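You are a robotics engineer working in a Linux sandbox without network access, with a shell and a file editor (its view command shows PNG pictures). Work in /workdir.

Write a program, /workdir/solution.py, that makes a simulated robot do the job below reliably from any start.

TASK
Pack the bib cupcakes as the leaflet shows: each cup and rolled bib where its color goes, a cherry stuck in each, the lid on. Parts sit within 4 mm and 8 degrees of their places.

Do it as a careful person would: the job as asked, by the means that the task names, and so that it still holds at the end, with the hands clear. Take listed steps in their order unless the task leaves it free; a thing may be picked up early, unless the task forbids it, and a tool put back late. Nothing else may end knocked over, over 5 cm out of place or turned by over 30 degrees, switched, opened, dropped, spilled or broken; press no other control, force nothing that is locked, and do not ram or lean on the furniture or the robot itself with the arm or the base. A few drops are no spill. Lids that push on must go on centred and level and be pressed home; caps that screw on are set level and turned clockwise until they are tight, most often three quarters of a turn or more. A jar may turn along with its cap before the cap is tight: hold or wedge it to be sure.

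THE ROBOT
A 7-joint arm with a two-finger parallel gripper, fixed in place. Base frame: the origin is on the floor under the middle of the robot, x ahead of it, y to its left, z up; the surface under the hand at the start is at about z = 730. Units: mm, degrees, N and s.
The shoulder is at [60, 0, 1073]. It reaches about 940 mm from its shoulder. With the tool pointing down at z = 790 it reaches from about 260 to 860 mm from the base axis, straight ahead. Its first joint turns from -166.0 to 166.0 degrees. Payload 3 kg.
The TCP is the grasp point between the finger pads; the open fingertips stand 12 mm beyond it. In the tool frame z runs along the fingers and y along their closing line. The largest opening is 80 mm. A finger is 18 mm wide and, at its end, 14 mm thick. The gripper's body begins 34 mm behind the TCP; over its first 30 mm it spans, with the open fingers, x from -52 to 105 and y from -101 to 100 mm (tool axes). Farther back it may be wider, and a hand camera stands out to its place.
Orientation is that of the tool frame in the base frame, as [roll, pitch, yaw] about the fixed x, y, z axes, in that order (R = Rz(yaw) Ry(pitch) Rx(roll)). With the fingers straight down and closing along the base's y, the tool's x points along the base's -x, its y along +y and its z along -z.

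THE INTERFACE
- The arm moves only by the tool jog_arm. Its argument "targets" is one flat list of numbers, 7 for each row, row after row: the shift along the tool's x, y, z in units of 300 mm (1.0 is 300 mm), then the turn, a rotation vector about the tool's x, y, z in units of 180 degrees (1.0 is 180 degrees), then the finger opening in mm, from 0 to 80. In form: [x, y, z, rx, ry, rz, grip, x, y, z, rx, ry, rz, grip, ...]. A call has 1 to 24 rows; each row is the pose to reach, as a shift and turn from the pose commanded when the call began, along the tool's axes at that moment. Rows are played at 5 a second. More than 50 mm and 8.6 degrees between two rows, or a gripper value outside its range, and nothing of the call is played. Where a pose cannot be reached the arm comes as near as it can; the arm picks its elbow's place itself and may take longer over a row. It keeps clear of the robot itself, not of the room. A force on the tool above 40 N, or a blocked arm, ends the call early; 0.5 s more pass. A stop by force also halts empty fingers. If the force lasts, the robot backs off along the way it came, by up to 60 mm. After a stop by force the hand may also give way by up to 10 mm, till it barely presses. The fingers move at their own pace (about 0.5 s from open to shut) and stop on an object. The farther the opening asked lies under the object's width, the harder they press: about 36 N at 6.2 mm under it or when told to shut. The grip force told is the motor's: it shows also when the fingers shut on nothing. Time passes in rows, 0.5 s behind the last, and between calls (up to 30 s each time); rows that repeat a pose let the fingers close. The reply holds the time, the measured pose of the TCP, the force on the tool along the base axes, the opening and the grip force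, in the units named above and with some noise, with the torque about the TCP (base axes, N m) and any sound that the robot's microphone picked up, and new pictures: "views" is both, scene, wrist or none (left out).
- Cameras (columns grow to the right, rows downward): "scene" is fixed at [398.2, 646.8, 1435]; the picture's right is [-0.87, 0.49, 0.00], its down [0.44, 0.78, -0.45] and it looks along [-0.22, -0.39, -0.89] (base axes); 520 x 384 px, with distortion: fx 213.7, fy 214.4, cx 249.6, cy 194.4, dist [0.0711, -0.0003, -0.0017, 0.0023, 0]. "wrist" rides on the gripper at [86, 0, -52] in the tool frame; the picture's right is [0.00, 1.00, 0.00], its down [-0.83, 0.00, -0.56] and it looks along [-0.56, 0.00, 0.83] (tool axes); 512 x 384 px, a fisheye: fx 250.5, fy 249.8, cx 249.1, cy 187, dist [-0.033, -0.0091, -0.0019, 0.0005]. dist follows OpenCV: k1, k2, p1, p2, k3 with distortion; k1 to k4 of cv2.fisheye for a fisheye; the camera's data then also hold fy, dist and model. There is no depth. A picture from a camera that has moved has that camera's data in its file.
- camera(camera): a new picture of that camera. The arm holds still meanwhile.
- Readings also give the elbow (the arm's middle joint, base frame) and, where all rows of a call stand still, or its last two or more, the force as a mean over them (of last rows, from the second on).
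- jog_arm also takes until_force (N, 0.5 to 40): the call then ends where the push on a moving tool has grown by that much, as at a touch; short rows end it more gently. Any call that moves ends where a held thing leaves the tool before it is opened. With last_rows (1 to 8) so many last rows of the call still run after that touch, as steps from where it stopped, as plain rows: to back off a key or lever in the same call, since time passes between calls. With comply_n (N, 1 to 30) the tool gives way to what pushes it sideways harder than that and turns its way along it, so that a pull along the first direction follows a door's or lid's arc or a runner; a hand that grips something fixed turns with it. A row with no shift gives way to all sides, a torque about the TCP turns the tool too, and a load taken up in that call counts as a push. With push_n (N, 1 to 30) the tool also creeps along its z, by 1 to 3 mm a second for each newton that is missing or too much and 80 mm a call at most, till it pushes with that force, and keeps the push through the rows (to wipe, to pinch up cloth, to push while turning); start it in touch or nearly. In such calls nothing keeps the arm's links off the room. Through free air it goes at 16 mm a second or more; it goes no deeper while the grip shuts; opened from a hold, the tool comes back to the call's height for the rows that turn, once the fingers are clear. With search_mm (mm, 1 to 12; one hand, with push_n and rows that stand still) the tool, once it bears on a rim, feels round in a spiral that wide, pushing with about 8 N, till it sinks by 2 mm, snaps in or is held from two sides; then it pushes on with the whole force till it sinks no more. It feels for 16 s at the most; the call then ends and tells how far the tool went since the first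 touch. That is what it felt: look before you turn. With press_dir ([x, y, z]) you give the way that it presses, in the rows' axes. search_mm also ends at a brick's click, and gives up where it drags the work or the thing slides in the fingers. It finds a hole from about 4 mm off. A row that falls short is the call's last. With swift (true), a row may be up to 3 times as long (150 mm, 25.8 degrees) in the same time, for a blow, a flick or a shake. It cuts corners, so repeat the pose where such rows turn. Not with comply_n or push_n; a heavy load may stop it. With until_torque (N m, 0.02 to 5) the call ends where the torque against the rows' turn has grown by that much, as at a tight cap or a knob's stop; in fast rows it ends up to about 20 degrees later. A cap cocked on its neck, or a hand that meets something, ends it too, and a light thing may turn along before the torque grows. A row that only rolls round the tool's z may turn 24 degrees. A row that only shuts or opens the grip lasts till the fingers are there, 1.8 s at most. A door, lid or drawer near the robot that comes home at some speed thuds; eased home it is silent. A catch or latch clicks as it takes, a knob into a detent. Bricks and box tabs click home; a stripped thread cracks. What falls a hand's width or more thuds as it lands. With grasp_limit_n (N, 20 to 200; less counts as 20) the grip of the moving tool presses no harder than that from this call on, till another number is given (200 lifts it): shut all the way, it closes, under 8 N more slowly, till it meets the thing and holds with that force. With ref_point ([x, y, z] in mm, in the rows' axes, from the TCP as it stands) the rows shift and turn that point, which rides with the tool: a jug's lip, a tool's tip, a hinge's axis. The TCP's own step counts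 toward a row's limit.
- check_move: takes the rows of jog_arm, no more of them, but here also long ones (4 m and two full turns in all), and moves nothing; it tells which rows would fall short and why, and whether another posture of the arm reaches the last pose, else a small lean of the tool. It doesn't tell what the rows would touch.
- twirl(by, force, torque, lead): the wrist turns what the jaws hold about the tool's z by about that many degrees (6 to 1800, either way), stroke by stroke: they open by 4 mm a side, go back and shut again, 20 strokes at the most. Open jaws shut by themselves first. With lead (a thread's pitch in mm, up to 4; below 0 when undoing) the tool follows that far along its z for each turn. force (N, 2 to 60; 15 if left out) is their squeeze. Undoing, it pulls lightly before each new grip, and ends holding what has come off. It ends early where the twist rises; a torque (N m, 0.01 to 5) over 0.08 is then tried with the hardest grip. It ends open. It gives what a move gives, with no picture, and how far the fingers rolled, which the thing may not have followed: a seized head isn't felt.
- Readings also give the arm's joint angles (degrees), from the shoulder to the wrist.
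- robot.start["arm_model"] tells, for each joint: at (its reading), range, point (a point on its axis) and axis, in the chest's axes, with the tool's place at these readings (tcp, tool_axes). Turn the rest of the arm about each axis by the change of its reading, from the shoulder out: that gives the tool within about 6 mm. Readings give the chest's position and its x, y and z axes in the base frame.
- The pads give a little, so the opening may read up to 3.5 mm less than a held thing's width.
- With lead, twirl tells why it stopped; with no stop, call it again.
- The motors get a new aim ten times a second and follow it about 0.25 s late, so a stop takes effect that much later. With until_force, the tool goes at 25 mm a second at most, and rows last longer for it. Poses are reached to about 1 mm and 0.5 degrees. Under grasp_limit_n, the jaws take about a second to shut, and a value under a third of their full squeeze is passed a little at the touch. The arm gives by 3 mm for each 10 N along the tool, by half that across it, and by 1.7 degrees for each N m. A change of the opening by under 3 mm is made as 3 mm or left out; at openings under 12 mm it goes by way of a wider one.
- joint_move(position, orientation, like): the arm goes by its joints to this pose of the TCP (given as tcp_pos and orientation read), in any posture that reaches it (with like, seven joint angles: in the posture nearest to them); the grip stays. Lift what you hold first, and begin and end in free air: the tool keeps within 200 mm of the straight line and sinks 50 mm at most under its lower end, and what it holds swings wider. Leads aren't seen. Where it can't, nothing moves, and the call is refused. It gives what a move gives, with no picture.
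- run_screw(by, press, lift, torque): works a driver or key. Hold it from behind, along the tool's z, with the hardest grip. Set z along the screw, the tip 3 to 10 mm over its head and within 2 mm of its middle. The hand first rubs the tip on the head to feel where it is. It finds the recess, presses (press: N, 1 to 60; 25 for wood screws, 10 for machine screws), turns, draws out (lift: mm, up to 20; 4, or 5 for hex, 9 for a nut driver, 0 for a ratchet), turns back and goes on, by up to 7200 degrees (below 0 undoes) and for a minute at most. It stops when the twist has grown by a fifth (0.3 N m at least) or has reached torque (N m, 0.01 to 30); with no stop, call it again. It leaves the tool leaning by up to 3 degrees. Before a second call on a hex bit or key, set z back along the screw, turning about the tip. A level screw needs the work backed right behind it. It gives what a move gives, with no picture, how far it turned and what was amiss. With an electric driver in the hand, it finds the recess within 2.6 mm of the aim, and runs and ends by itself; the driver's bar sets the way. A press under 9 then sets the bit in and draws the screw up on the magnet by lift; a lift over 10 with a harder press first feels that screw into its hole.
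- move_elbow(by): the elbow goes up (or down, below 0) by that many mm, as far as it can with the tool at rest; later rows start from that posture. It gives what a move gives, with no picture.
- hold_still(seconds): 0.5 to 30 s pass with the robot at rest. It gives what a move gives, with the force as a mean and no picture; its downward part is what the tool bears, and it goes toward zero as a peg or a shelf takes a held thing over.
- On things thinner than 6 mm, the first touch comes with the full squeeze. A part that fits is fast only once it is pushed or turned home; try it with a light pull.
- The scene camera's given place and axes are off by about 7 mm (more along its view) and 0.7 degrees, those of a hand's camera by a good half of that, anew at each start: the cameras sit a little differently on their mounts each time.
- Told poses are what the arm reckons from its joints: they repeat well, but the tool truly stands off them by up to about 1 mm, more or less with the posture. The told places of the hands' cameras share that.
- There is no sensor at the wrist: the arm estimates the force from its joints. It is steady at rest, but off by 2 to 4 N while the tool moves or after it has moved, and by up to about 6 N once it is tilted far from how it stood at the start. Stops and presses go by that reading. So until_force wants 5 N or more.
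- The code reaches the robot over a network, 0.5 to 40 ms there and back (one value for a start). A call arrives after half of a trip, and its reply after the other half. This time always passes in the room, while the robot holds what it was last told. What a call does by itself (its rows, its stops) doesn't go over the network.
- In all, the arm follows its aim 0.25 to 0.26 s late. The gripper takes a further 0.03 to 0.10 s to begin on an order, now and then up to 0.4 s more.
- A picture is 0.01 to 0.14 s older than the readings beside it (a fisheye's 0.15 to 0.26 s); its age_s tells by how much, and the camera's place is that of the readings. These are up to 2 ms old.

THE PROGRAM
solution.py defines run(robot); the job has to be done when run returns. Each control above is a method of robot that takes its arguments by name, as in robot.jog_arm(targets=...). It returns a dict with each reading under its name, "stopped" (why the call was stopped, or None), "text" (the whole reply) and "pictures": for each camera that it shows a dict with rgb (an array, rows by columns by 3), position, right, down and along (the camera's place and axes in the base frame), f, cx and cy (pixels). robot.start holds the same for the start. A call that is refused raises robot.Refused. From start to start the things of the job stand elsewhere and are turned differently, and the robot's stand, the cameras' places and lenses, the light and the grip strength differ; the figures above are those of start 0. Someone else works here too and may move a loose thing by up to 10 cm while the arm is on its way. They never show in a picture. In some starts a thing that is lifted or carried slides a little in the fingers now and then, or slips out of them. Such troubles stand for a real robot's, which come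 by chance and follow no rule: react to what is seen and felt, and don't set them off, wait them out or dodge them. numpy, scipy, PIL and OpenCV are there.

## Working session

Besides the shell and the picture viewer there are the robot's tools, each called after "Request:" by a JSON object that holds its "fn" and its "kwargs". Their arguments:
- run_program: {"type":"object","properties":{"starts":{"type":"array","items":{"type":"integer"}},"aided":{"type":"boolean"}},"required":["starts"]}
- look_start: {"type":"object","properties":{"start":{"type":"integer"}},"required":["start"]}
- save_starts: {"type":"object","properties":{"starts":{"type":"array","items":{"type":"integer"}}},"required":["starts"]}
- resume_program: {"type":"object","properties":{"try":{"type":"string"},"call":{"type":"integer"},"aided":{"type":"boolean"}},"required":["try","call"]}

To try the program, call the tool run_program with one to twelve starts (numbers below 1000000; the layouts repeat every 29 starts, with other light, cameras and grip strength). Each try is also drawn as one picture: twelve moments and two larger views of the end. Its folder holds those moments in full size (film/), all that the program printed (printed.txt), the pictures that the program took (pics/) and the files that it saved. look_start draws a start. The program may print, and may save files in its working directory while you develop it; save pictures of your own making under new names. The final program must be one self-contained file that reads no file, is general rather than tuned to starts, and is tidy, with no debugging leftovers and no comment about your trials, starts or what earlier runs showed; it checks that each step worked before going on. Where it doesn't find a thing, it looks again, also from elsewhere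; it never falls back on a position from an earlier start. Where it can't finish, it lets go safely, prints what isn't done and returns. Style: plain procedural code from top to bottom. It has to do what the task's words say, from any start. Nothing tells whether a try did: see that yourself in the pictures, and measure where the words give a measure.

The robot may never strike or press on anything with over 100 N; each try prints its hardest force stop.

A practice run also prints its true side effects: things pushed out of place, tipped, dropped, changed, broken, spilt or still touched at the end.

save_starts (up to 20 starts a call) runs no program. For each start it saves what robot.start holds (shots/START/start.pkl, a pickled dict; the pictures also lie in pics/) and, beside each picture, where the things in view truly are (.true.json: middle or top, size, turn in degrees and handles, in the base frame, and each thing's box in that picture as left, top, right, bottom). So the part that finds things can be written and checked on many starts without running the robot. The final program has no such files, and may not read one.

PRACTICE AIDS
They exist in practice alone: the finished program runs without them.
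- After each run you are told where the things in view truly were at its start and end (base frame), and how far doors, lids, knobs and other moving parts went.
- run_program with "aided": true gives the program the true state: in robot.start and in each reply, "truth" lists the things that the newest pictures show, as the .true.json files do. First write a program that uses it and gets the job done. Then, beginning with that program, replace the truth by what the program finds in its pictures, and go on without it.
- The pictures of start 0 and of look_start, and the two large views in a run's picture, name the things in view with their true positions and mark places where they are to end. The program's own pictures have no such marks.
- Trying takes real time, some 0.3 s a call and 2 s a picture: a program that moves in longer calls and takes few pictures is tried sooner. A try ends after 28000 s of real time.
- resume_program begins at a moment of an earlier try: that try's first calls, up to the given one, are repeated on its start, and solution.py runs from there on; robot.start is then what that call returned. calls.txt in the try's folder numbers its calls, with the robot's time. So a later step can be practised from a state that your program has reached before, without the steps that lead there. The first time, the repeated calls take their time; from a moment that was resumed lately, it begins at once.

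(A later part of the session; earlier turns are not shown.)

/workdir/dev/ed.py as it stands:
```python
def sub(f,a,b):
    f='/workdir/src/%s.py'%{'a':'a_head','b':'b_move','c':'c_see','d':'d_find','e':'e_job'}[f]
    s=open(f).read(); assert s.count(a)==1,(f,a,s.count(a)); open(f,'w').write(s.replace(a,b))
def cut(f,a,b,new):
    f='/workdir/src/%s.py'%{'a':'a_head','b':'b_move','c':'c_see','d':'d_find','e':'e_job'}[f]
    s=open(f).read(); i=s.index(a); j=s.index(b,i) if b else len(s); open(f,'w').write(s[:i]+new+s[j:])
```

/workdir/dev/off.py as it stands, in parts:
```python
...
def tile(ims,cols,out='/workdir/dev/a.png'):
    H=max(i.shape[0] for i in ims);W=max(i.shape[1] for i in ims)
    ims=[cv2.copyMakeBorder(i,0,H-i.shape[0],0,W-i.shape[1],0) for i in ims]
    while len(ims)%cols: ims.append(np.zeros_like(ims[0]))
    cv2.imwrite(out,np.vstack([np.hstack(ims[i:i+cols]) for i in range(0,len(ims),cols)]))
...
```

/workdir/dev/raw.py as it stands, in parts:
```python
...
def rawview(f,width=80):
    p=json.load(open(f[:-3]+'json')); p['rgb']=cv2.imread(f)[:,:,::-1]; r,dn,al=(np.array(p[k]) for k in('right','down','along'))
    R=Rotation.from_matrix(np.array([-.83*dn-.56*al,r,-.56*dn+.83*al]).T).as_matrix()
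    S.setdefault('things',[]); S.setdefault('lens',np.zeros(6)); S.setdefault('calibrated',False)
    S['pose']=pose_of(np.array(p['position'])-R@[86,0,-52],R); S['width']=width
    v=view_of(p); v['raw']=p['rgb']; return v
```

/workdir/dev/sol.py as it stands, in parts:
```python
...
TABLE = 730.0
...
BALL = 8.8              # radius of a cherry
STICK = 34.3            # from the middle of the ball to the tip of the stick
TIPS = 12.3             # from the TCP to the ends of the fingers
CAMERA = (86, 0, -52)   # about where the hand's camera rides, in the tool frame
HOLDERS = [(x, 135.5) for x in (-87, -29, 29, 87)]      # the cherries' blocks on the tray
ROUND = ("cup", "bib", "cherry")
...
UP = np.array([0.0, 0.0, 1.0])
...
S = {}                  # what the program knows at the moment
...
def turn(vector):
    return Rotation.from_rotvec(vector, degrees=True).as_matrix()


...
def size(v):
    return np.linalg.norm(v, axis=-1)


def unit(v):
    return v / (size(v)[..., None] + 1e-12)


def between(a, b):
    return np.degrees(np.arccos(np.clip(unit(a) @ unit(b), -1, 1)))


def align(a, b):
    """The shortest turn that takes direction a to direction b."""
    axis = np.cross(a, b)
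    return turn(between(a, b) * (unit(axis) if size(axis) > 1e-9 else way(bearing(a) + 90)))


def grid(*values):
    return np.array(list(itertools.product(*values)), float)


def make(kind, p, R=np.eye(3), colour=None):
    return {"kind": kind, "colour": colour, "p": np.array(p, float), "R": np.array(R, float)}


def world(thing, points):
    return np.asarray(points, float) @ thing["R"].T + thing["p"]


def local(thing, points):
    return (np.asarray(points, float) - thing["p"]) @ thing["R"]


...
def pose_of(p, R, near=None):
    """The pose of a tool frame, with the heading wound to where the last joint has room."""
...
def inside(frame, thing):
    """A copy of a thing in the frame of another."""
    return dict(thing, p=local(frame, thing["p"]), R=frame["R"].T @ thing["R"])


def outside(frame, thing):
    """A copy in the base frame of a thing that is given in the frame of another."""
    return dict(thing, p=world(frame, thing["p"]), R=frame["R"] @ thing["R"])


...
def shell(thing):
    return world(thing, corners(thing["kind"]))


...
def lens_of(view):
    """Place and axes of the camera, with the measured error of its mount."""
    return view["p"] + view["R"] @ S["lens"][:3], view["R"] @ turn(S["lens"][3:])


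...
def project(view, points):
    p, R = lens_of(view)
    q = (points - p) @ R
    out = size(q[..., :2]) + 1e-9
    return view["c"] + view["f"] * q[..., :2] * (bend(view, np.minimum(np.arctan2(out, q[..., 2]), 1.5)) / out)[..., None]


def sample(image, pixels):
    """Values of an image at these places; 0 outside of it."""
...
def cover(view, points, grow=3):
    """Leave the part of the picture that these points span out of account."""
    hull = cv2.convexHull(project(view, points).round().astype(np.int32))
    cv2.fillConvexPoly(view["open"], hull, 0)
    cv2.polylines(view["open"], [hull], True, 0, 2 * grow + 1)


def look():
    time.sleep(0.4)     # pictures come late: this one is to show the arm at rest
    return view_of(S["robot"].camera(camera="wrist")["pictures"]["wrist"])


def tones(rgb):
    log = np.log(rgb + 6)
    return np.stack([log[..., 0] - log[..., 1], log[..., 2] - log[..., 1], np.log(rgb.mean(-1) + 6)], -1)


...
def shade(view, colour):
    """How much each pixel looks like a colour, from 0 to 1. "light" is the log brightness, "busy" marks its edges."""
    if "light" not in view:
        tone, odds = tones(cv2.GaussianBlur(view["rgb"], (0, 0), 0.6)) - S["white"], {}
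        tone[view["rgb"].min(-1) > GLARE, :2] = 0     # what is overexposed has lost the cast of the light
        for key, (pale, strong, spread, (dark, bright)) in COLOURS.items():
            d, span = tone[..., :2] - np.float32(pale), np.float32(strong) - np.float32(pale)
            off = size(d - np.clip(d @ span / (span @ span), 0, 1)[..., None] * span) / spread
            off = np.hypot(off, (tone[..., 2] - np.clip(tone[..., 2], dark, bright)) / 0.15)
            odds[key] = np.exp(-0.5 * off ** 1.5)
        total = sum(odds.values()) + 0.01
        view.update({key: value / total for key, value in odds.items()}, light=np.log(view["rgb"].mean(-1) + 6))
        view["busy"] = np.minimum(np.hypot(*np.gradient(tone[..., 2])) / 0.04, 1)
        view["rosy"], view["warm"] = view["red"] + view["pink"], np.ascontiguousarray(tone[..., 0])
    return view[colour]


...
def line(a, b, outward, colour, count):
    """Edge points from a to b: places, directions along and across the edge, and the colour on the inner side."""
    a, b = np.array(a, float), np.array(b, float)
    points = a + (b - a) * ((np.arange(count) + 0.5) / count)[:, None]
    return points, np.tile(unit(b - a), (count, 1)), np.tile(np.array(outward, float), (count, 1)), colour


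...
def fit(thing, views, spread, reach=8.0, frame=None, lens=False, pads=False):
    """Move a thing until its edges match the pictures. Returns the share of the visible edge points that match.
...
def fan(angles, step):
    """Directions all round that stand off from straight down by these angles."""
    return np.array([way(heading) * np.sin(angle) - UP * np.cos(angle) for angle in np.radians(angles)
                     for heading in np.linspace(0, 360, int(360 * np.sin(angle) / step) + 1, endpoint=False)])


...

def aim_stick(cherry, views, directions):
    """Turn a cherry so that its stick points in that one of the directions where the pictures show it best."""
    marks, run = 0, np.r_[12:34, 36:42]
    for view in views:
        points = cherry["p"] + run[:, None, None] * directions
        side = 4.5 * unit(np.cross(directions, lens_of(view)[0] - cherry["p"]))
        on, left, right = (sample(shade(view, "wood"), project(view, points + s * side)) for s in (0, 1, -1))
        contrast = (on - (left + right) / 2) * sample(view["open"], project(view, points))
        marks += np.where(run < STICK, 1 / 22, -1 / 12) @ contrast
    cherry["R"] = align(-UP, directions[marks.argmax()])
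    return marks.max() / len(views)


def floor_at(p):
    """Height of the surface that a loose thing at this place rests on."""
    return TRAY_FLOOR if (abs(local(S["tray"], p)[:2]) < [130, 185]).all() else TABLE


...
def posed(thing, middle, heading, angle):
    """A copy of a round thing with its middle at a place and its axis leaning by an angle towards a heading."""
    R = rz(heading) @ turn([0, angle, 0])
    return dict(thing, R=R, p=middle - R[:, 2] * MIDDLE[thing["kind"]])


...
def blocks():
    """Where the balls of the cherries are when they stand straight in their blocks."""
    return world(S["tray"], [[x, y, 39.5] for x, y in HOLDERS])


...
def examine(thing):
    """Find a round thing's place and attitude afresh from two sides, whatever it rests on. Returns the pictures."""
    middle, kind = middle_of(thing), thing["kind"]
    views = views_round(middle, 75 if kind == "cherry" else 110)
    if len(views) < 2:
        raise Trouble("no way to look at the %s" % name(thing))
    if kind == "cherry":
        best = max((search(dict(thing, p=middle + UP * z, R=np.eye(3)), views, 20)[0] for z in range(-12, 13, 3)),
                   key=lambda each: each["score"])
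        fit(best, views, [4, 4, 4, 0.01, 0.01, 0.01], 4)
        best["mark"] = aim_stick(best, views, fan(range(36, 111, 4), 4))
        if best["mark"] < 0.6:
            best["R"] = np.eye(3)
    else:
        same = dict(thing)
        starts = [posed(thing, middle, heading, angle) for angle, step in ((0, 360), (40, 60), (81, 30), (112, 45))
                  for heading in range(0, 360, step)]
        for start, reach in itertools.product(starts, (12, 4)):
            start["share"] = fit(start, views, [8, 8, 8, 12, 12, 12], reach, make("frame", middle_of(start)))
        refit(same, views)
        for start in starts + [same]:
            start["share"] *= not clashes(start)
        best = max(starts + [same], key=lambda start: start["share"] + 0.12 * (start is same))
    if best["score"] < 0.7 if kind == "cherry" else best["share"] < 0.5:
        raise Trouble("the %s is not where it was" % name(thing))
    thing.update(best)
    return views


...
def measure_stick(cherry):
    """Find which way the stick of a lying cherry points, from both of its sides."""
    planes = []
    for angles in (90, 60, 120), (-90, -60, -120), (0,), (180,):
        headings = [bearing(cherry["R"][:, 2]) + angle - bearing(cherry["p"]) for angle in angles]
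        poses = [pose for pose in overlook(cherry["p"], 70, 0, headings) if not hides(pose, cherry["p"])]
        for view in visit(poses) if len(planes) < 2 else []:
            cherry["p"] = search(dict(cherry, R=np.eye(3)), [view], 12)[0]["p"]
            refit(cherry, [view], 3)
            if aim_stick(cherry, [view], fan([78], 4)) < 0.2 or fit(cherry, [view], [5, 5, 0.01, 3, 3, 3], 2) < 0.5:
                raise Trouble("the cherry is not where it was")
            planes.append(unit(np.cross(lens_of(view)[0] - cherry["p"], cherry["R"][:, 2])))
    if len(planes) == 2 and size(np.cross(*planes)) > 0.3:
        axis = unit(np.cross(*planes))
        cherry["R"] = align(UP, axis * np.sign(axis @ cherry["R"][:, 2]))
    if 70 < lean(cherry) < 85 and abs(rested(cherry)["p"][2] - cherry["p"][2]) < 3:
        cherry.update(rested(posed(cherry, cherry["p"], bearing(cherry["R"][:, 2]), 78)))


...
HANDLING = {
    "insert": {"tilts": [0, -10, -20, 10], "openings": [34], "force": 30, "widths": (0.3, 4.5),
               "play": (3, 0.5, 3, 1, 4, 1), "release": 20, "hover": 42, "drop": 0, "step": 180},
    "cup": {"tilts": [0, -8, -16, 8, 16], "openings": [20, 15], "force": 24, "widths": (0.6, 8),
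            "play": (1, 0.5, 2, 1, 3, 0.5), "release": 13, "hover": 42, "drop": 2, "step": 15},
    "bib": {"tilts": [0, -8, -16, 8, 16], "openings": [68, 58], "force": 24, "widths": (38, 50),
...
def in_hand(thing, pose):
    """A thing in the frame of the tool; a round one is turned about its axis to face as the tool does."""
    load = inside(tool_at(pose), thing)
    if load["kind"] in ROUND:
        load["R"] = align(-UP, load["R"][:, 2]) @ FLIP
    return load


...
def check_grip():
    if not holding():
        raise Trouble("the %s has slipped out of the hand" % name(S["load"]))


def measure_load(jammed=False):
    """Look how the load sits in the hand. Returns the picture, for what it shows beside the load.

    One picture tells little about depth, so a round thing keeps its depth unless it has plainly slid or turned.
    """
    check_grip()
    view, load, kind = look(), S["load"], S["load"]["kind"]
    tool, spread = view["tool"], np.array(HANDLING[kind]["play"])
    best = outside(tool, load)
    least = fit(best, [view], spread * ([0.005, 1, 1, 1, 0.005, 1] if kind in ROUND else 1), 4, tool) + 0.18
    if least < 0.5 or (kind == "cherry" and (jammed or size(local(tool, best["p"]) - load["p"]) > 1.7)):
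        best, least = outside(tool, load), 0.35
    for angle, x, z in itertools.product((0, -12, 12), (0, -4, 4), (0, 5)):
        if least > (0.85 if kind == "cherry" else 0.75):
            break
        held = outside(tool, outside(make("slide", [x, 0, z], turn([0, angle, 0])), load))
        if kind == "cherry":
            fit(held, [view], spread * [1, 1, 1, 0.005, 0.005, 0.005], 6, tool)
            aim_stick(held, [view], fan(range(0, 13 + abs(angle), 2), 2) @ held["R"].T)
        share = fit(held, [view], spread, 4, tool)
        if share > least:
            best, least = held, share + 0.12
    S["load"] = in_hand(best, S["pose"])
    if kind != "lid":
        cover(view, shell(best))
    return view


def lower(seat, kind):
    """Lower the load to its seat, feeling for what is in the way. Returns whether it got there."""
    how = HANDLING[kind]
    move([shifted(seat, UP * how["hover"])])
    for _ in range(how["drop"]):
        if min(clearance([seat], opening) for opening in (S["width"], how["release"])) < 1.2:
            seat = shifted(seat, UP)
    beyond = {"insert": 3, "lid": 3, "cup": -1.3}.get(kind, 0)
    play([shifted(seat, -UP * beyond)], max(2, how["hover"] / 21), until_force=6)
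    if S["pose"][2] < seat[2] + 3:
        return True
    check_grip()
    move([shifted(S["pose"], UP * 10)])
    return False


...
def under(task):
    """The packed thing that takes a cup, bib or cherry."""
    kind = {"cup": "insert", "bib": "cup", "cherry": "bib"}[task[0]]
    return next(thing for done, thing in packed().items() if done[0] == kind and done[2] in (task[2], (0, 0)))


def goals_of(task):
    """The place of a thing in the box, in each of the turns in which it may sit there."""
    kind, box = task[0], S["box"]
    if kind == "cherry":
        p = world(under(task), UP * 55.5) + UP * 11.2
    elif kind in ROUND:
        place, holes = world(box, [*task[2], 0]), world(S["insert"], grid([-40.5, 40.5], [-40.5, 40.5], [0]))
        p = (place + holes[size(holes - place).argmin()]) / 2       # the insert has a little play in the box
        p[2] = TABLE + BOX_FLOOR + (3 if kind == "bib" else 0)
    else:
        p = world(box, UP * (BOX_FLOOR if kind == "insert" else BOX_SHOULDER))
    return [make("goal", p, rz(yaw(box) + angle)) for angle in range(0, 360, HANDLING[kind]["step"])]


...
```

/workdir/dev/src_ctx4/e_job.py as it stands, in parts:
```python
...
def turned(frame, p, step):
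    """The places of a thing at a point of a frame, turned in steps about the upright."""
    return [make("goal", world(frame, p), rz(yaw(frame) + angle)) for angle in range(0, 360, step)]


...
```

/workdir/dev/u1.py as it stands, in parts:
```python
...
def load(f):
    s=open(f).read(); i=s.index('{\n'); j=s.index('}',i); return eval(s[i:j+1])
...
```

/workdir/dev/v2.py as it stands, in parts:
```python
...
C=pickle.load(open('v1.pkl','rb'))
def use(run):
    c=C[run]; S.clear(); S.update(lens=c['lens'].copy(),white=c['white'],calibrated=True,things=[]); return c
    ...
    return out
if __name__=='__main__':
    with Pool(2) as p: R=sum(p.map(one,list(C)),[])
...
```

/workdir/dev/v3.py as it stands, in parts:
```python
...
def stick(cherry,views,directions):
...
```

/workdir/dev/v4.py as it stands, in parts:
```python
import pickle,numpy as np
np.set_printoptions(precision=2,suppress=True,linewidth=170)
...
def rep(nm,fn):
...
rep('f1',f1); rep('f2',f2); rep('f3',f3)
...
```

```bash
cd /workdir/dev; cat > v5.py <<'E'
# in-hand pictures of cherries: A (after the lift), B.. (over the bib); replay measure_load
from v2 import *
def sequences(run):
    c=C[run]; L=list(c['P'].items()); slots=world(c['box'],grid([-40.5,40.5],[-40.5,40.5],[73.7])); out=[]
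    hover=[size(slots[:,:2]-p[:2]).min()<16 and 836<p[2]<851 for _,(f,p) in L]
    for i,(n,(f,p)) in enumerate(L):
        if hover[i] and not hover[i-1] and size(L[i-1][1][1][:2]-c['box']['p'][:2])>120 and 830<L[i-1][1][1][2]<862:
            j=i
            while hover[j]: j+=1
            out.append([x[0] for x in L[i-1:j]])
    return out
def held(f):
    v=rawview(f,16.0); return v
def replay(v,load,jam=False):
    S['load']=dict(load); S['width']=16; S['squeeze']=20; S['pose']=pose_of(v['tool']['p'],v['tool']['R']); shares=[]
    sol.look=lambda:dict(v,open=v['open'].copy()); f0=sol.fit
    def f(*a,**k): q=f0(*a,**k); shares.append(q); return q
    sol.fit=f
    try: measure_load(jam)
    finally: sol.fit=f0
    return S['load'],shares
def angles(load):
    d=-load['R'][:,2]; return np.degrees([np.arctan2(d[0],d[2]),np.arcsin(d[1])])
def first(v,p):
    "prior for the picture after the lift"
    if p[4]<-29 and p[2]<842:
        best=None
        for a in (0,-12,12,-24,24):
            t=posed(make('cherry',[0,0,0],colour='red'),p[:3]-UP*6.5,p[3]+a,78); l=in_hand(t,p); q=fit(outside(v['tool'],l),[v],[1,1,1,1,1,1],3,v['tool'])
            if best is None or q>best[0]: best=q,l
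        return best[1]
    return in_hand(make('cherry',p[:3]-UP*2,colour='red'),p)
def one(run):
    if C[run] is None: return []
    c=use(run); out=[]
    for seq in sequences(run):
        V=[held(c['P'][n][0]) for n in seq]; l=first(V[0],c['P'][seq[0]][1]); res=[(l,None)]
        for k,v in enumerate(V): l,sh=replay(v,l,k>1); res.append((l,sh))
        out.append(dict(run=run,seq=seq,res=res))
    return out
if __name__=='__main__':
    with Pool(2) as p: R=sum(p.map(one,list(C)),[])
    pickle.dump(R,open('v5.pkl','wb')); print(len(R),'with more than one hover picture',sum(len(r['seq'])>2 for r in R))
    for k in 1,2: print('first share',np.percentile([r['res'][k][1][0] for r in R],[1,5,25,50,75])*100,'searched',sum(len(r['res'][k][1])>1 for r in R))
    D=np.array([np.r_[r['res'][2][0]['p']-r['res'][1][0]['p'],angles(r['res'][2][0])-angles(r['res'][1][0])] for r in R]); print(np.percentile(abs(D),[50,90,97],axis=0))
    for r,d in zip(R,D):
        if size(d[:3])>1.5 or abs(d[3:]).max()>3 or len(r['seq'])>2: print(r['run'][:3],r['run'][9:],r['seq'],d,'pitch %.0f'%angles(r['res'][1][0])[0],[(round(x[1][0],2),round(max(x[1]),2)) for x in r['res'][1:]].__repr__().replace('np.float64',''))
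E
time python3 v5.py | cut -c1-190 | head -50
```

```text
436 with more than one hover picture 7
first share [73.4  79.17 93.88 96.08 98.  ] searched 45
first share [67.13 76.92 88.24 94.12 97.96] searched 7
[[0.   0.06 0.09 0.   0.26]
 [0.   0.18 0.3  0.15 0.88]
 [0.01 0.32 0.47 0.62 1.43]]
032 203 [239, 241, 246] [-0.   -0.15 -0.05 -0.09  0.33] pitch 0 [((1.0), (1.0)), ((0.83), (0.83)), ((0.87), (0.87))]
032 203 [310, 312, 317, 322, 327, 333, 338, 343, 348] [ 0.02  0.2   0.13 -0.41 -1.15] pitch 38 [((1.0), (1.0)), ((0.9), (0.9)), ((0.86), (0.88)), ((0.96), (0.98)), ((0.92), (0.96)), ((0.96),
032 203 [399, 401, 406, 412, 417, 422, 427, 432, 437] [ 0.   -0.12  0.33  0.    0.17] pitch 45 [((0.88), (0.88)), ((0.84), (0.84)), ((0.86), (0.94)), ((0.75), (0.86)), ((0.98), (0.98)), ((0.
033 217 [411, 414] [-0.01  0.01  1.02  0.01 -3.5 ] pitch 39 [((0.96), (0.96)), ((0.88), (0.88))]
037 250 [236, 238, 243] [-3.35  0.04  2.42 -5.07  0.78] pitch 15 [((0.94), (0.94)), ((0.49), (0.75)), ((0.73), (0.82))]
037 250 [270, 272, 277] [ 0.    0.02 -0.02 -0.   -0.11] pitch 0 [((0.81), (0.81)), ((0.72), (0.72)), ((0.73), (0.98))]
041 1014 [306, 308] [ 0.01 -0.65  0.55  1.39 -5.12] pitch 43 [((0.94), (1.0)), ((0.98), (0.98))]
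042 259 [285, 288] [ 0.    0.02  1.62 -0.   -0.03] pitch 15 [((0.96), (0.96)), ((0.94), (0.94))]
042 259 [370, 372] [ 0.   -0.1  -0.83 -0.03 -3.89] pitch 39 [((0.98), (0.98)), ((1.0), (1.0))]
042 266 [406, 410, 416] [ 0.01 -0.24  0.21  1.11  0.94] pitch 45 [((0.94), (0.98)), ((0.98), (0.98)), ((1.0), (1.0))]
043 277 [260, 262] [-0.    0.03  0.18 -0.06 -3.98] pitch 0 [((0.9), (0.9)), ((0.98), (0.98))]
044 286 [338, 341] [ 0.75 -0.63  1.17 -5.83 -6.62] pitch 46 [((0.9), (0.96)), ((0.9), (0.94))]
046 304 [401, 404, 411] [-0.69  0.06 -1.63 12.91 -3.65] pitch 40 [((0.94), (0.94)), ((0.94), (0.94)), ((0.76), (0.98))]
046 309 [247, 249] [-0.32  0.    0.2  -3.36  0.13] pitch 0 [((0.79), (0.79)), ((0.67), (0.85))]
real	1m27.464s
user	2m43.918s
sys	0m3.122s
```

```bash
cd /workdir/dev
python3 - <<'E'
from v2 import *
c=C['046_start315']; L=list(c['P'].items())
calls=[l.split() for l in open('/workdir/runs/046_start315/calls.txt')]; cam=[i for i,l in enumerate(calls) if l[-1]=='camera']
ims=[]
for k,(n,(f,p)) in enumerate(L):
    if 13<=k<=60:
        a,b=cam[k-1],(cam[k] if k<len(cam) else len(calls)); dt=np.diff([float(l[1]) for l in calls[a:b]])
        if p[2]<870: print(k,n,calls[a][0],p.round(0),dt)
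E
```

```text
13 39 30 [214. 606. 837. 132.   0.   0.] [1.1 4.9 2.6 1.5 1.4 3.9]
14 48 37 [483. 497. 815. 203.   0.   0.] [1.1 5.2 1.3 1.5 1.  2.5]
17 64 48 [656.  59. 835.  15.   0.   9.] [2.  4.9 1.9 1.5 1.3 4.8]
18 73 55 [514. 527. 813.  23.   0.   9.] [1.1 4.9 1.3 1.6 0.9 1.7]
21 88 67 [524. 274. 834.  15.   0.  -9.] [2.1 4.4 1.3 1.1 1.3 1.9]
23 99 76 [540. 292. 835.  30.   0. -10.] [2.1 4.9 2.3 1.5 1.3 3.4]
24 107 83 [449. 542. 813. -37.   0.  -9.] [1.1 4.9 1.3 1.5 0.9 3. ]
27 120 94 [676. 314. 834.  15.   0.   9.] [2.1 4.9 1.9 1.5 1.3 2.8]
28 128 101 [522. 457. 814. -38.   0.  10.] [1.1 4.9 1.4 1.5 0.9 3.1]
31 141 112 [660. 280. 834.   0.   0. -10.] [2.1 4.9 1.9 1.5 1.3 3.4]
32 149 119 [460. 471. 813.   8.   0. -10.] [1.1 4.9 1.3 1.5 1.  1.9]
35 161 130 [605. 195. 842.  16.   0.  -0.] [2.1 4.9 2.1 1.6 1.3 4. ]
36 169 137 [506. 552. 828.   8.   0.  -0.] [1.  4.8 1.1 1.5 0.9 1.8]
39 181 148 [706. 150. 841.  15.   0.   0.] [2.1 4.9 2.1 2.  1.5 1.5 1.9]
41 192 158 [706. 149. 842.  16.   0.  -0.] [2.2 4.9 2.1 1.5 1.3 4.6]
42 200 165 [431. 520. 826.  23.   0.   0.] [1.1 4.8 1.1 1.5 0.9 1.7]
45 212 176 [745. 302. 842.  15.   0.  -0.] [2.2 4.9 2.1 1.5 1.4 3.3]
46 220 183 [538. 478. 825.  23.  -0.  -0.] [1.1 4.5 1.3 1.6 0.9 1.7]
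49 232 194 [602. 305. 842.  15.   0.   0.] [2.  4.9 2.1 1.5 1.3 2.8]
50 239 201 [463. 447. 827.  23.   0.  -0.] [1.1 4.5 1.1 1.5 0.9 1.7]
54 253 214 [803. 331. 832.  75.  15.  -0.] [1.8 4.9 2.1]
55 258 218 [807. 346. 772.  75.  15.   0.] [1.5]
56 260 220 [807. 346. 782.  75.  15.   0.] [1.7 1.1]
57 263 223 [806. 347. 857.  75.  15.  -0.] [3.9]
58 265 225 [506. 550. 844.  68.  15.  -1.] [1.  4.6 1.3 1.5 0.9 1.6]
```

```bash
cd /workdir/dev; python3 - <<'E'
from v2 import *
c=C['046_start315']; ims=[]
for n in sorted(c['P']):
    if 86<=n<=99:
        im=cv2.imread(c['P'][n][0]); cv2.putText(im,str(n),(3,24),0,.9,(0,255,0),2); ims.append(im); print(n,c['P'][n][1].round(1))
tile(ims[:4],4)
E
sed -n 64,78p ../runs/046_start315/calls.txt | tr '\n' ';'; ls ../runs/046_start315/pics | sed -n 1,400p | grep -v json | awk -F_ '{printf $1" "}' | cut -c1-300
```

```text
88 [524.5 273.7 834.2  15.1   0.3  -9.5]
96 [631.9 250.4 960.3  21.8   0.2   0.2]
99 [539.6 291.5 835.   29.8   0.3  -9.7]
64 139.5 s joint_move;65 139.9 s camera;66 147.6 s jog_arm;67 148.0 s camera;68 150.1 s jog_arm;69 154.5 s jog_arm;70 155.8 s jog_arm;71 156.9 s jog_arm;72 158.2 s jog_arm;73 160.1 s jog_arm;74 160.5 s camera;75 165.9 s jog_arm;76 166.3 s camera;77 168.4 s jog_arm;78 173.3 s jog_arm;000 000 002 004 008 012 015 017 020 022 025 029 033 036 039 048 058 061 064 073 081 085 088 096 099 107 115 118 120 128 136 138 141 149 156 159 161 169 177 179 181 190 192 200 208 210 212 220 227 230 232 239 247 249 251 253 258 260 263 265 272 275 278 280 282 287 289 292 294 301 303 307 309 311 314 
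```

View /workdir/dev/a.png

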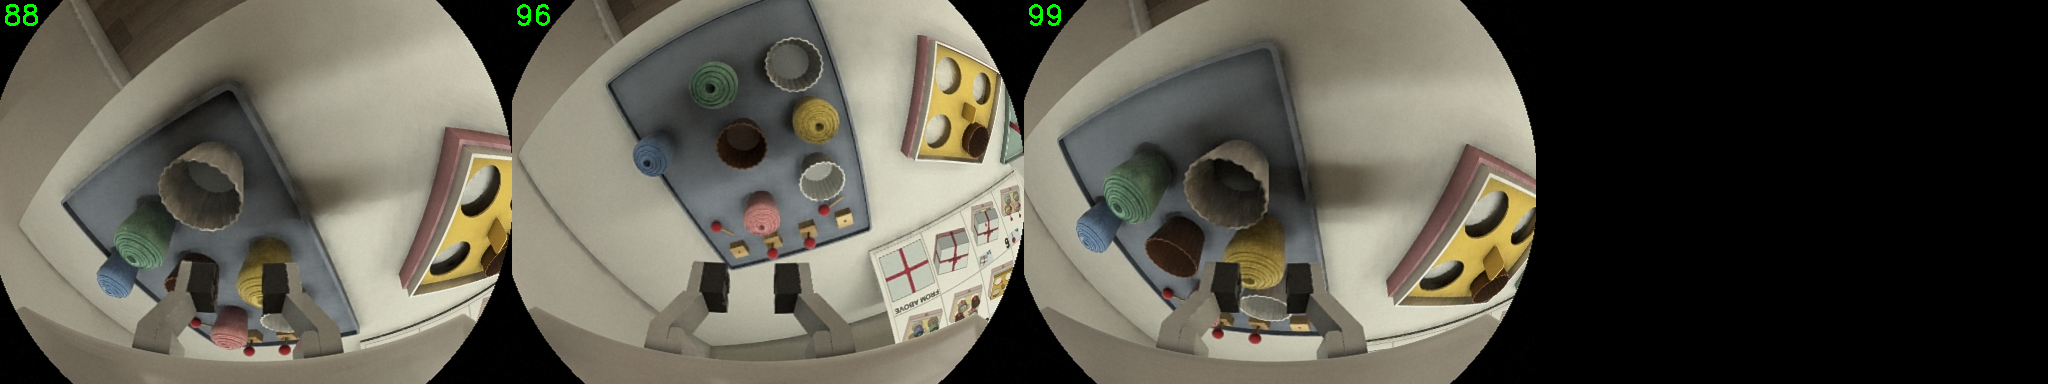

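```bash
cd /workdir/dev; python3 - <<'E'
import pickle,glob,numpy as np
np.set_printoptions(precision=0,suppress=True,linewidth=170)
out=[]
for d in sorted(glob.glob('/workdir/runs/0[3-4]*')):
    try: L=pickle.load(open(d+'/log.pkl','rb'))
    except Exception: continue
    last=None
    for i,e in enumerate(L):
        if 'wrist_force' not in e: continue
        if e['kw'].get('until_force')==6 and not e['tag'].endswith('lower') and not last['kw'].get('until_force') and e.get('stopped'):
            seq=[e]; j=i+1
            while j<len(L) and L[j]['kw'].get('until_force')==6: seq.append(L[j]); j+=1
            f=[np.linalg.norm(np.subtract(s['wrist_force'],last['wrist_force'])) for s in seq]
            out.append((bool(seq[-1].get('stopped')),e['tag'].split('/')[-1],np.array(f)))
        last=e
print(len(out)); print('went on to the goal:',np.sort([o[2][0] for o in out if not o[0]])[::-1][:25])
for o in [o for o in out if o[0]][:22]: print(o[1],o[2],end='; ')
E
cat ed.py
```

```text
67
went on to the goal: [3. 2. 2. 1.]
lay_out [2.]; put_back [1.]; put_back [1.]; lay_out [1.]; take [3. 3.]; take [2. 3. 3.]; lay_out [1.]; put_back [2.]; lay_out [3.]; lay_out [2. 1.]; lay_out [2.]; lay_out [3.]; lay_out [5.]; lay_out [0.]; take [4.]; lay_out [2.]; lay_out [5.]; take [2.]; put_back [3. 5.]; take [2. 2.]; take [2. 2.]; take [1. 1.]; def sub(f,a,b):
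    f='/workdir/src/%s.py'%{'a':'a_head','b':'b_move','c':'c_see','d':'d_find','e':'e_job'}[f]
    s=open(f).read(); assert s.count(a)==1,(f,a,s.count(a)); open(f,'w').write(s.replace(a,b))
def cut(f,a,b,new):
    f='/workdir/src/%s.py'%{'a':'a_head','b':'b_move','c':'c_see','d':'d_find','e':'e_job'}[f]
    s=open(f).read(); i=s.index(a); j=s.index(b,i) if b else len(s); open(f,'w').write(s[:i]+new+s[j:])
```

```bash
cd /workdir/dev; cat > e50.py <<'E'
from ed import *
cut('d','def aim_stick(','def floor_at(','''def aim_stick(cherry, views, directions, stay=0.0):
    """Turn a cherry so that its stick points in that one of the directions where the pictures show it best.

    Returns how plainly it shows there. stay is the cost of each degree that the cherry has to be turned.
    """
    run, along, beyond, count = np.r_[12:34, 36:42], 0, 0, 6
    points = cherry["p"] + run[:, None, None] * directions
    for view in views:
        eye = lens_of(view)[0]
        side = 4.5 * unit(np.cross(directions, eye - cherry["p"]))
        on, left, right = (sample(shade(view, "wood"), project(view, points + s * side)) for s in (0, 1, -1))
        beside_ball = size(np.cross(cherry["p"] - points, unit(eye - points))) > BALL + 1
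        seen = sample(view["open"], project(view, points)) * beside_ball
        contrast = (on - np.maximum(left, right)) * seen
        along, count = along + contrast[run < STICK].sum(0), count + seen[run < STICK].sum(0)
        beyond += np.maximum(contrast[run > STICK].mean(0), 0) / len(views)
    marks = along / count - beyond / 2 - stay * between(directions, -cherry["R"][:, 2])
    cherry["R"] = align(-UP, directions[marks.argmax()])
    return marks.max()


''')
sub('d','''        if best["mark"] < 0.6:
            best["R"] = np.eye(3)
''','''        off = min(abs(best["p"][2] - TABLE - height) for height in (IN_BLOCK, IN_BIB))
        if best["mark"] < 0.52 - 0.06 * min(off, 4):        # at any other height it can hardly be standing
            best["R"] = np.eye(3)
''')
sub('d','[[x, y, 39.5] for x, y in HOLDERS]','[[x, y, IN_BLOCK] for x, y in HOLDERS]')
sub('d','fan([78], 4)) < 0.2 or','fan([78], 4)) < 0.15 or')
sub('a','''TIPS = 12.3 ''','''IN_BLOCK = 39.5         # height of the ball over the table, with the stick in its block and in a packed bib
IN_BIB = 73.7
TIPS = 12.3 ''')
sub('e','p = world(under(task), UP * 55.5) + UP * 11.2','p = np.r_[world(under(task), UP * 55.5)[:2], TABLE + IN_BIB]')
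cut('e','def measure_load(','def lower(','''def slid(load, angle, x, z):
    """A load that has turned and shifted between the fingers."""
    return outside(make("slide", [x, 0, z], turn([0, angle, 0])), load)


def measure_load(jammed=False):
    """Look how the load sits in the hand. Returns the picture, for what it shows beside the load.

    One picture tells little about depth, so a round thing keeps its depth unless it has plainly slid or turned.
    """
    check_grip()
    view, load, kind = look(), S["load"], S["load"]["kind"]
    tool, spread = view["tool"], np.array(HANDLING[kind]["play"])
    best = outside(tool, load)
    least = fit(best, [view], spread * ([0.005, 1, 1, 1, 0.005, 1] if kind in ROUND else 1), 4, tool) + 0.18
    if kind == "cherry":
        if least < 1.03 or jammed or size(local(tool, best["p"]) - load["p"]) > 1.7:
            best = find_stick(load, view) or best
    else:
        if least < 0.5:
            best, least = outside(tool, load), 0.35
        for angle, x, z in itertools.product((0, -12, 12), (0, -4, 4), (0, 5)):
            if least > 0.75:
                break
            held = outside(tool, slid(load, angle, x, z))
            share = fit(held, [view], spread, 4, tool)
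            if share > least:
                best, least = held, share + 0.12
    S["load"] = in_hand(best, S["pose"])
    if kind != "lid":
        cover(view, shell(best))
    return view


def find_stick(load, view):
    """The least slide and turn of a cherry in the fingers that agrees with a picture; None if none does."""
    tool, best, least = view["tool"], None, 0.5
    for x, z in itertools.product((0, -4, 4), (0, 5)):
        held = outside(tool, slid(load, 0, x, z))
        fit(held, [view], [0.7, 0.5, 1.5, 0.01, 0.01, 0.01], 6, tool)
        aim_stick(held, [view], fan(range(0, 46, 2), 2) @ held["R"].T, 0.003)
        share = fit(held, [view], [0.7, 0.5, 1.5, 1.5, 1.5, 1.5], 3, tool)
        if share > least:
            best, least = held, share + 0.12
    return best


''')
E
python3 e50.py; sed -i "s/^    for r,d in zip(R,D):/    a=np.array([angles(r['res'][1][0])[0]-angles(r['res'][0][0])[0] for r in R]); print('A pitch vs nominal',np.percentile(a,[0,1,5,50,95,99,100]))\n    for r,d in zip(R,D):/; s/\[(round(x\[1\]\[0\],2),round(max(x\[1\]),2)) for x in r\['res'\]\[1:\]\].__repr__().replace('np.float64','')/' '.join('%.2f>%.2f:%.0f'%(x[1][0],max(x[1]),angles(x[0])[0]) for x in r['res'][1:5])/" v5.py; cp v5.pkl v5_old.pkl; time python3 v5.py | cut -c1-170 | head -40
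```

```text
436 with more than one hover picture 7
first share [73.4  79.17 93.88 96.08 98.  ] searched 85
first share [68.04 76.92 89.95 94.12 98.  ] searched 76
[[ 0.    0.07  0.1   0.01  0.29]
 [ 0.45  0.2   0.41  1.82  0.97]
 [ 1.1   0.37  0.83 17.8   2.03]]
A pitch vs nominal [-4.5  -3.85 -2.57 -0.    0.49  2.48  4.88]
032 180 [242, 244] [  0.34  -0.14   0.01 -29.59  -1.43] pitch 0 0.96>0.96:0 0.84>0.86:-29
032 182 [294, 297] [ -0.68   0.09   0.41 -17.64   0.57] pitch 0 0.98>0.98:0 0.82>0.82:-17
032 184 [246, 249] [ 1.27 -0.27 -1.12 -0.26 -0.41] pitch 43 0.96>1.00:43 0.73>0.80:43
032 203 [239, 241, 246] [ -0.79  -0.06   0.62 -19.7   -1.37] pitch 0 1.00>1.00:0 0.83>0.83:-19 0.71>0.76:-21
032 203 [310, 312, 317, 322, 327, 333, 338, 343, 348] [ 0.02  0.2   0.13 -0.41 -1.15] pitch 38 1.00>1.00:38 0.90>0.90:38 0.86>0.86:37 1.00>1.00:36
032 203 [399, 401, 406, 412, 417, 422, 427, 432, 437] [-1.3  -0.14  1.22 -1.46  0.24] pitch 45 0.88>0.88:45 0.84>0.92:43 0.96>0.96:42 0.80>0.88:46
032 206 [340, 343] [ 1.16 -0.24 -0.98 -0.19 -0.  ] pitch 39 0.94>0.94:39 0.84>0.90:39
033 215 [327, 329] [ 0.82  0.47 -0.37  3.49  0.47] pitch -2 0.80>0.98:-2 0.82>1.00:2
033 217 [411, 414] [-0.01  0.01  1.02  0.01 -3.5 ] pitch 39 0.96>0.96:39 0.88>0.88:39
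033 218 [299, 303] [-0.22  0.07  0.01 -5.92 -0.44] pitch 39 0.88>0.88:39 0.77>0.90:33
034 220 [350, 352] [ 0.39 -0.14 -0.2  -6.8   0.26] pitch 39 0.98>0.98:39 0.74>0.90:32
034 222 [297, 299] [  0.14   0.06  -0.09 -15.39  -0.13] pitch -2 0.80>1.00:-2 0.84>0.88:-17
034 225 [286, 288] [ -0.34   0.12   0.26 -23.68   1.17] pitch 0 0.98>0.98:0 0.81>0.82:-24
036 232 [238, 240] [  0.44  -0.21  -0.14 -23.71  -0.95] pitch -2 0.80>1.00:-2 0.75>0.75:-26
036 233 [250, 252] [  0.16   0.     0.02 -19.63   0.63] pitch -0 0.86>0.86:-0 0.84>0.84:-20
036 233 [283, 286] [ 1.05  0.01 -0.9   4.5  -0.2 ] pitch 33 0.96>0.96:33 0.74>0.94:38
036 236 [428, 431] [ 0.24 -0.08 -0.08 -5.27 -0.78] pitch 39 0.96>0.96:39 0.82>0.86:34
036 238 [247, 249] [ -0.03   0.05   0.02 -27.47  -3.09] pitch 0 0.90>0.90:0 0.80>0.86:-27
036 241 [287, 290] [  1.33   0.23  -0.32 -17.72   0.32] pitch 15 0.98>0.98:15 0.73>0.86:-2
037 244 [333, 335] [ 1.35  0.65 -0.62  4.64 -0.64] pitch 48 0.94>0.96:48 0.77>0.83:52
037 247 [241, 243] [ -0.5    0.08   0.1  -27.62   2.72] pitch -1 0.84>0.91:-1 0.71>0.75:-29
037 250 [236, 238, 243] [-0.18 -0.03  0.34 -7.91  0.8 ] pitch 15 0.94>0.94:15 0.49>0.68:7 0.74>0.96:14
037 250 [270, 272, 277] [-0.   -0.03 -0.02 -0.    0.03] pitch -2 0.81>0.98:-2 0.92>0.92:-2 0.94>0.98:-4
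037 251 [300, 302] [  0.26   0.11  -0.04 -15.6   -0.41] pitch 0 0.96>0.96:0 0.84>0.88:-15
037 252 [230, 232] [ -0.35  -0.09   0.27 -19.84   0.95] pitch -0 0.94>0.94:-0 0.60>0.82:-20
037 254 [237, 239] [ -0.6    0.01   0.3  -17.78   0.35] pitch 0 0.98>0.98:0 0.82>0.82:-17
037 254 [351, 355] [ 1.86 -0.21 -0.78 21.06  0.67] pitch 39 0.98>0.98:39 0.69>0.86:60
041 1012 [334, 336] [  0.65   0.03  -0.54 -15.71  -0.36] pitch -0 0.96>0.96:-0 0.84>0.88:-16
041 1014 [306, 308] [ 0.01 -0.67  0.56  1.38 -5.1 ] pitch 44 0.94>1.00:44 0.98>0.98:45
042 257 [275, 277] [-1.55 -0.08  0.9  -1.7   0.18] pitch 15 0.90>0.90:15 0.82>1.00:13
042 259 [285, 288] [ 0.    0.02  1.62 -0.   -0.03] pitch 15 0.96>0.96:15 0.94>0.94:15
042 259 [370, 372] [ 0.   -0.1  -0.83 -0.03 -3.89] pitch 39 0.98>0.98:39 1.00>1.00:39
042 261 [238, 240] [ 1.11  0.1  -0.53 -7.85 -0.3 ] pitch 15 0.98>0.98:15 0.75>0.82:8
real	2m55.250s
user	5m36.164s
sys	0m4.290s
```

```bash
cd /workdir/dev; cat > v6.py <<'E'
from v5 import *
R=pickle.load(open('v5_old.pkl','rb')); N=pickle.load(open('v5.pkl','rb')); ims=[]
for r,q in zip(R,N):
    if abs(angles(q['res'][2][0])-angles(r['res'][2][0]))[0]>5 and len(ims)<24:
        c=use(r['run']); v=held(c['P'][r['seq'][1]][0]); t=outside(v['tool'],r['res'][1][0]); u=project(v,world(t,[[0,0,0],[0,0,-STICK]]))
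        x,y=int(u[0,0])-30,int(u[0,1])-90; im=cv2.resize(v['raw'][y:y+115,x:x+60,::-1],None,fx=2.6,fy=2.6,interpolation=cv2.INTER_CUBIC)
        p=((u[1]-[x,y]+.5)*2.6).astype(int); cv2.line(im,(p[0]-30,p[1]),(p[0]-18,p[1]),(0,255,0),1); ims.append(im)
tile(ims,12)
E
python3 v6.py
```

```text
(no output)
```

View /workdir/dev/a.png

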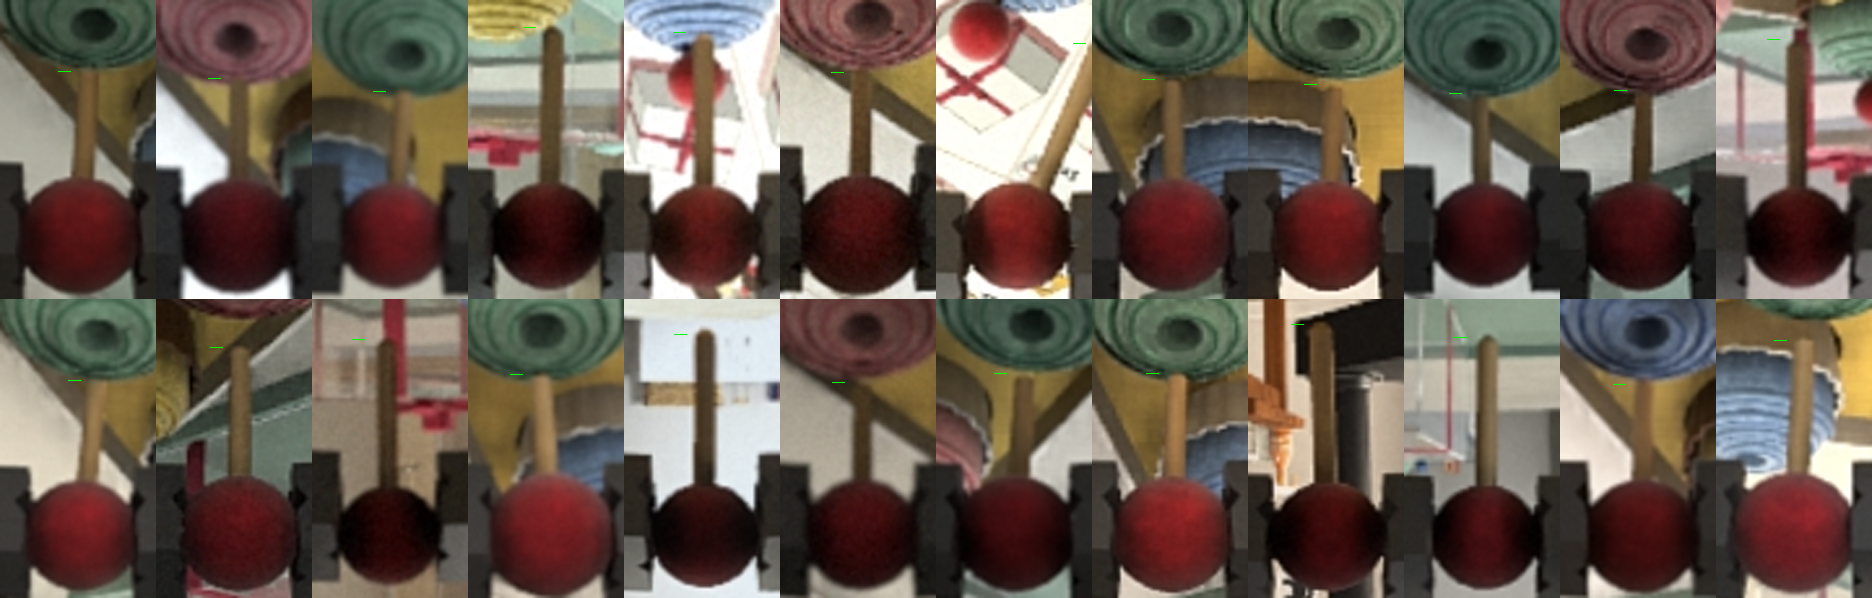

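```bash
cd /workdir/dev
cat > v7.py <<'E'
from v5 import *
R=pickle.load(open('v5_old.pkl','rb')); Q=pickle.load(open('v3.pkl','rb'))
def stick_tone(r):
    c=use(r['run']); out=[]
    for k in 0,1:
        v=held(c['P'][r['seq'][k]][0]); t=outside(v['tool'],r['res'][k+1][0]); tone=tones(cv2.GaussianBlur(v['rgb'],(0,0),.6))-S['white']
        out.append(sample(tone,project(v,world(t,-UP*np.arange(18,32,2)[:,None]))))
    return out
if __name__=='__main__':
    with Pool(2) as p: T=np.array(p.map(stick_tone,R[::2]))
    for k in 0,1: print(np.round(np.percentile(T[:,k].reshape(-1,3),[1,5,50,95,99],axis=0).T,2).tolist())
    for q in Q:
        if q['bad']:
            use(q['run']); views=[rawview(q['f']),rawview(q['g'])]; ch=make('cherry',q['p'],colour='red'); m=aim_stick(ch,views,fan(range(36,111,4),4))
            for v in views:
                tone=tones(cv2.GaussianBlur(v['rgb'],(0,0),.6))-S['white']; print('%.2f'%m,np.round(sample(tone,project(v,world(ch,-UP*np.arange(18,33,7)[:,None]))).astype(float),2).tolist())
E
python3 v7.py
```

```text
[[0.13, 0.14, 0.17, 0.22, 0.24], [-0.39, -0.37, -0.3, -0.26, -0.24], [-1.27, -1.14, -0.54, -0.21, -0.09]]
[[0.12, 0.14, 0.19, 0.24, 0.27], [-0.45, -0.39, -0.32, -0.23, -0.19], [-1.39, -1.23, -0.8, -0.28, -0.17]]
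0.65 [[0.15, -0.2, -0.5], [0.16, -0.22, -0.46], [0.17, -0.24, -0.51]]
0.65 [[0.16, -0.26, -0.35], [0.16, -0.3, -0.39], [0.16, -0.3, -0.49]]
0.56 [[1.13, 0.12, -1.18], [0.98, 0.09, -1.12], [0.75, 0.04, -1.04]]
0.56 [[0.19, -0.34, -0.79], [0.18, -0.36, -0.67], [0.17, -0.36, -0.54]]
```

```bash
cd /workdir/dev; cat > e51.py <<'E'
from ed import *
sub('c','''        view["rosy"], view["warm"] = view["red"] + view["pink"], np.ascontiguousarray(tone[..., 0])
''','''        view["rosy"], view["warm"] = view["red"] + view["pink"], np.ascontiguousarray(tone[..., 0])
        view["tone"] = tone
''')
sub('d','''        side = 4.5 * unit(np.cross(directions, eye - cherry["p"]))
        on, left, right = (sample(shade(view, "wood"), project(view, points + s * side)) for s in (0, 1, -1))
''','''        side = SIDE * unit(np.cross(directions, eye - cherry["p"]))
        on, left, right = (sample(shade(view, "tone"), project(view, points + s * side)) for s in (0, 1, -1))
        wooden = np.clip(2 - size((on[..., :2] - [0.18, -0.31]) / WIN), 0, 1)
        step = np.minimum(*(size((on - beside) * WT) for beside in (left, right)))
''')
sub('d','contrast = (on - np.maximum(left, right)) * seen','contrast = wooden * np.clip(step / SAT - LOW, 0, 1) * seen')
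sub('d','beyond += np.maximum(contrast[run > STICK].mean(0), 0) / len(views)','beyond += contrast[run > STICK].mean(0) / len(views)')
sub('d','def aim_stick(','SIDE,WIN,WT,SAT,LOW=3.5,[.07,.12],[1.5,1,.4],.12,.3\ndef aim_stick(')
E
python3 e51.py; cat > v8.py <<'E'
from v5 import *
R=pickle.load(open('v5_old.pkl','rb')); Q=pickle.load(open('v3.pkl','rb'))
SETS=[(3.5,[.07,.12],[1.5,1,.4],.12,.3),(3.5,[.06,.1],[1.5,1,.4],.08,.3),(4.2,[.06,.1],[2,1,.3],.12,.5),(3.5,[.05,.09],[2,1,.2],.1,.3),(3.2,[.06,.1],[1,1,.6],.1,.5)]
def par(s): sol.SIDE,sol.WIN,sol.WT,sol.SAT,sol.LOW=s
def hand(r):
    c=use(r['run']); v=held(c['P'][r['seq'][1]][0]); out=[]; l=r['res'][2][0]
    for s in SETS:
        par(s); o=[]
        for a in 0,20:
            t=outside(v['tool'],dict(l,R=turn([0,a,0])@l['R'])); aim_stick(t,[v],fan(range(0,46,2),2)@t['R'].T,.003); o.append(angles(inside(v['tool'],t))-angles(l))
        out.append(o)
    return out
def check(q):
    use(q['run']); views=[rawview(q['f']),rawview(q['g'])]; out=[]
    for s in SETS: par(s); out.append(aim_stick(make('cherry',q['p'],colour='red'),views,fan(range(36,111,4),4)))
    return out
if __name__=='__main__':
    R=[r for r in R if r['run']!='046_start304']
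    with Pool(2) as p: H=np.array(p.map(hand,R)); K=np.array(p.map(check,Q))
    bad=np.array([q['bad'] for q in Q]); z=np.array([abs(q['off'][2]) for q in Q]); up=np.array([angles(r['res'][2][0])[0]<20 for r in R])
    for i,s in enumerate(SETS):
        print(s,'unmoved: >5deg',(abs(H[:,i,0,0])>5).sum(),'>10',(abs(H[:,i,0,0])>10).sum(),'side>5',(abs(H[:,i,0,1])>5).sum(),'| upright prior +20: >7',(abs(H[up,i,1,0])>7).sum(),'of',up.sum())
        print('    check',np.round(np.percentile(K[~bad,i],[50,98,99.5,100]),2).tolist(),'with z %.2f'%(K[~bad,i]+.06*np.minimum(z[~bad],4)).max(),'bad',np.round(K[bad,i],2).tolist())
E
time python3 v8.py
```

```text
(3.5, [0.07, 0.12], [1.5, 1, 0.4], 0.12, 0.3) unmoved: >5deg 8 >10 4 side>5 0 | upright prior +20: >7 6 of 187
    check [0.33, 0.52, 0.55, 0.57] with z 0.61 bad [0.79, 0.59]
(3.5, [0.06, 0.1], [1.5, 1, 0.4], 0.08, 0.3) unmoved: >5deg 13 >10 4 side>5 1 | upright prior +20: >7 9 of 187
    check [0.33, 0.53, 0.56, 0.59] with z 0.66 bad [0.72, 0.66]
(4.2, [0.06, 0.1], [2, 1, 0.3], 0.12, 0.5) unmoved: >5deg 15 >10 4 side>5 1 | upright prior +20: >7 12 of 187
    check [0.28, 0.46, 0.5, 0.54] with z 0.61 bad [0.81, 0.62]
(3.5, [0.05, 0.09], [2, 1, 0.2], 0.1, 0.3) unmoved: >5deg 19 >10 5 side>5 1 | upright prior +20: >7 11 of 187
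    check [0.26, 0.44, 0.49, 0.56] with z 0.62 bad [0.73, 0.62]
(3.2, [0.06, 0.1], [1, 1, 0.6], 0.1, 0.5) unmoved: >5deg 18 >10 7 side>5 0 | upright prior +20: >7 11 of 187
    check [0.29, 0.48, 0.49, 0.54] with z 0.60 bad [0.77, 0.63]
real	2m48.439s
user	5m22.721s
sys	0m9.204s
```

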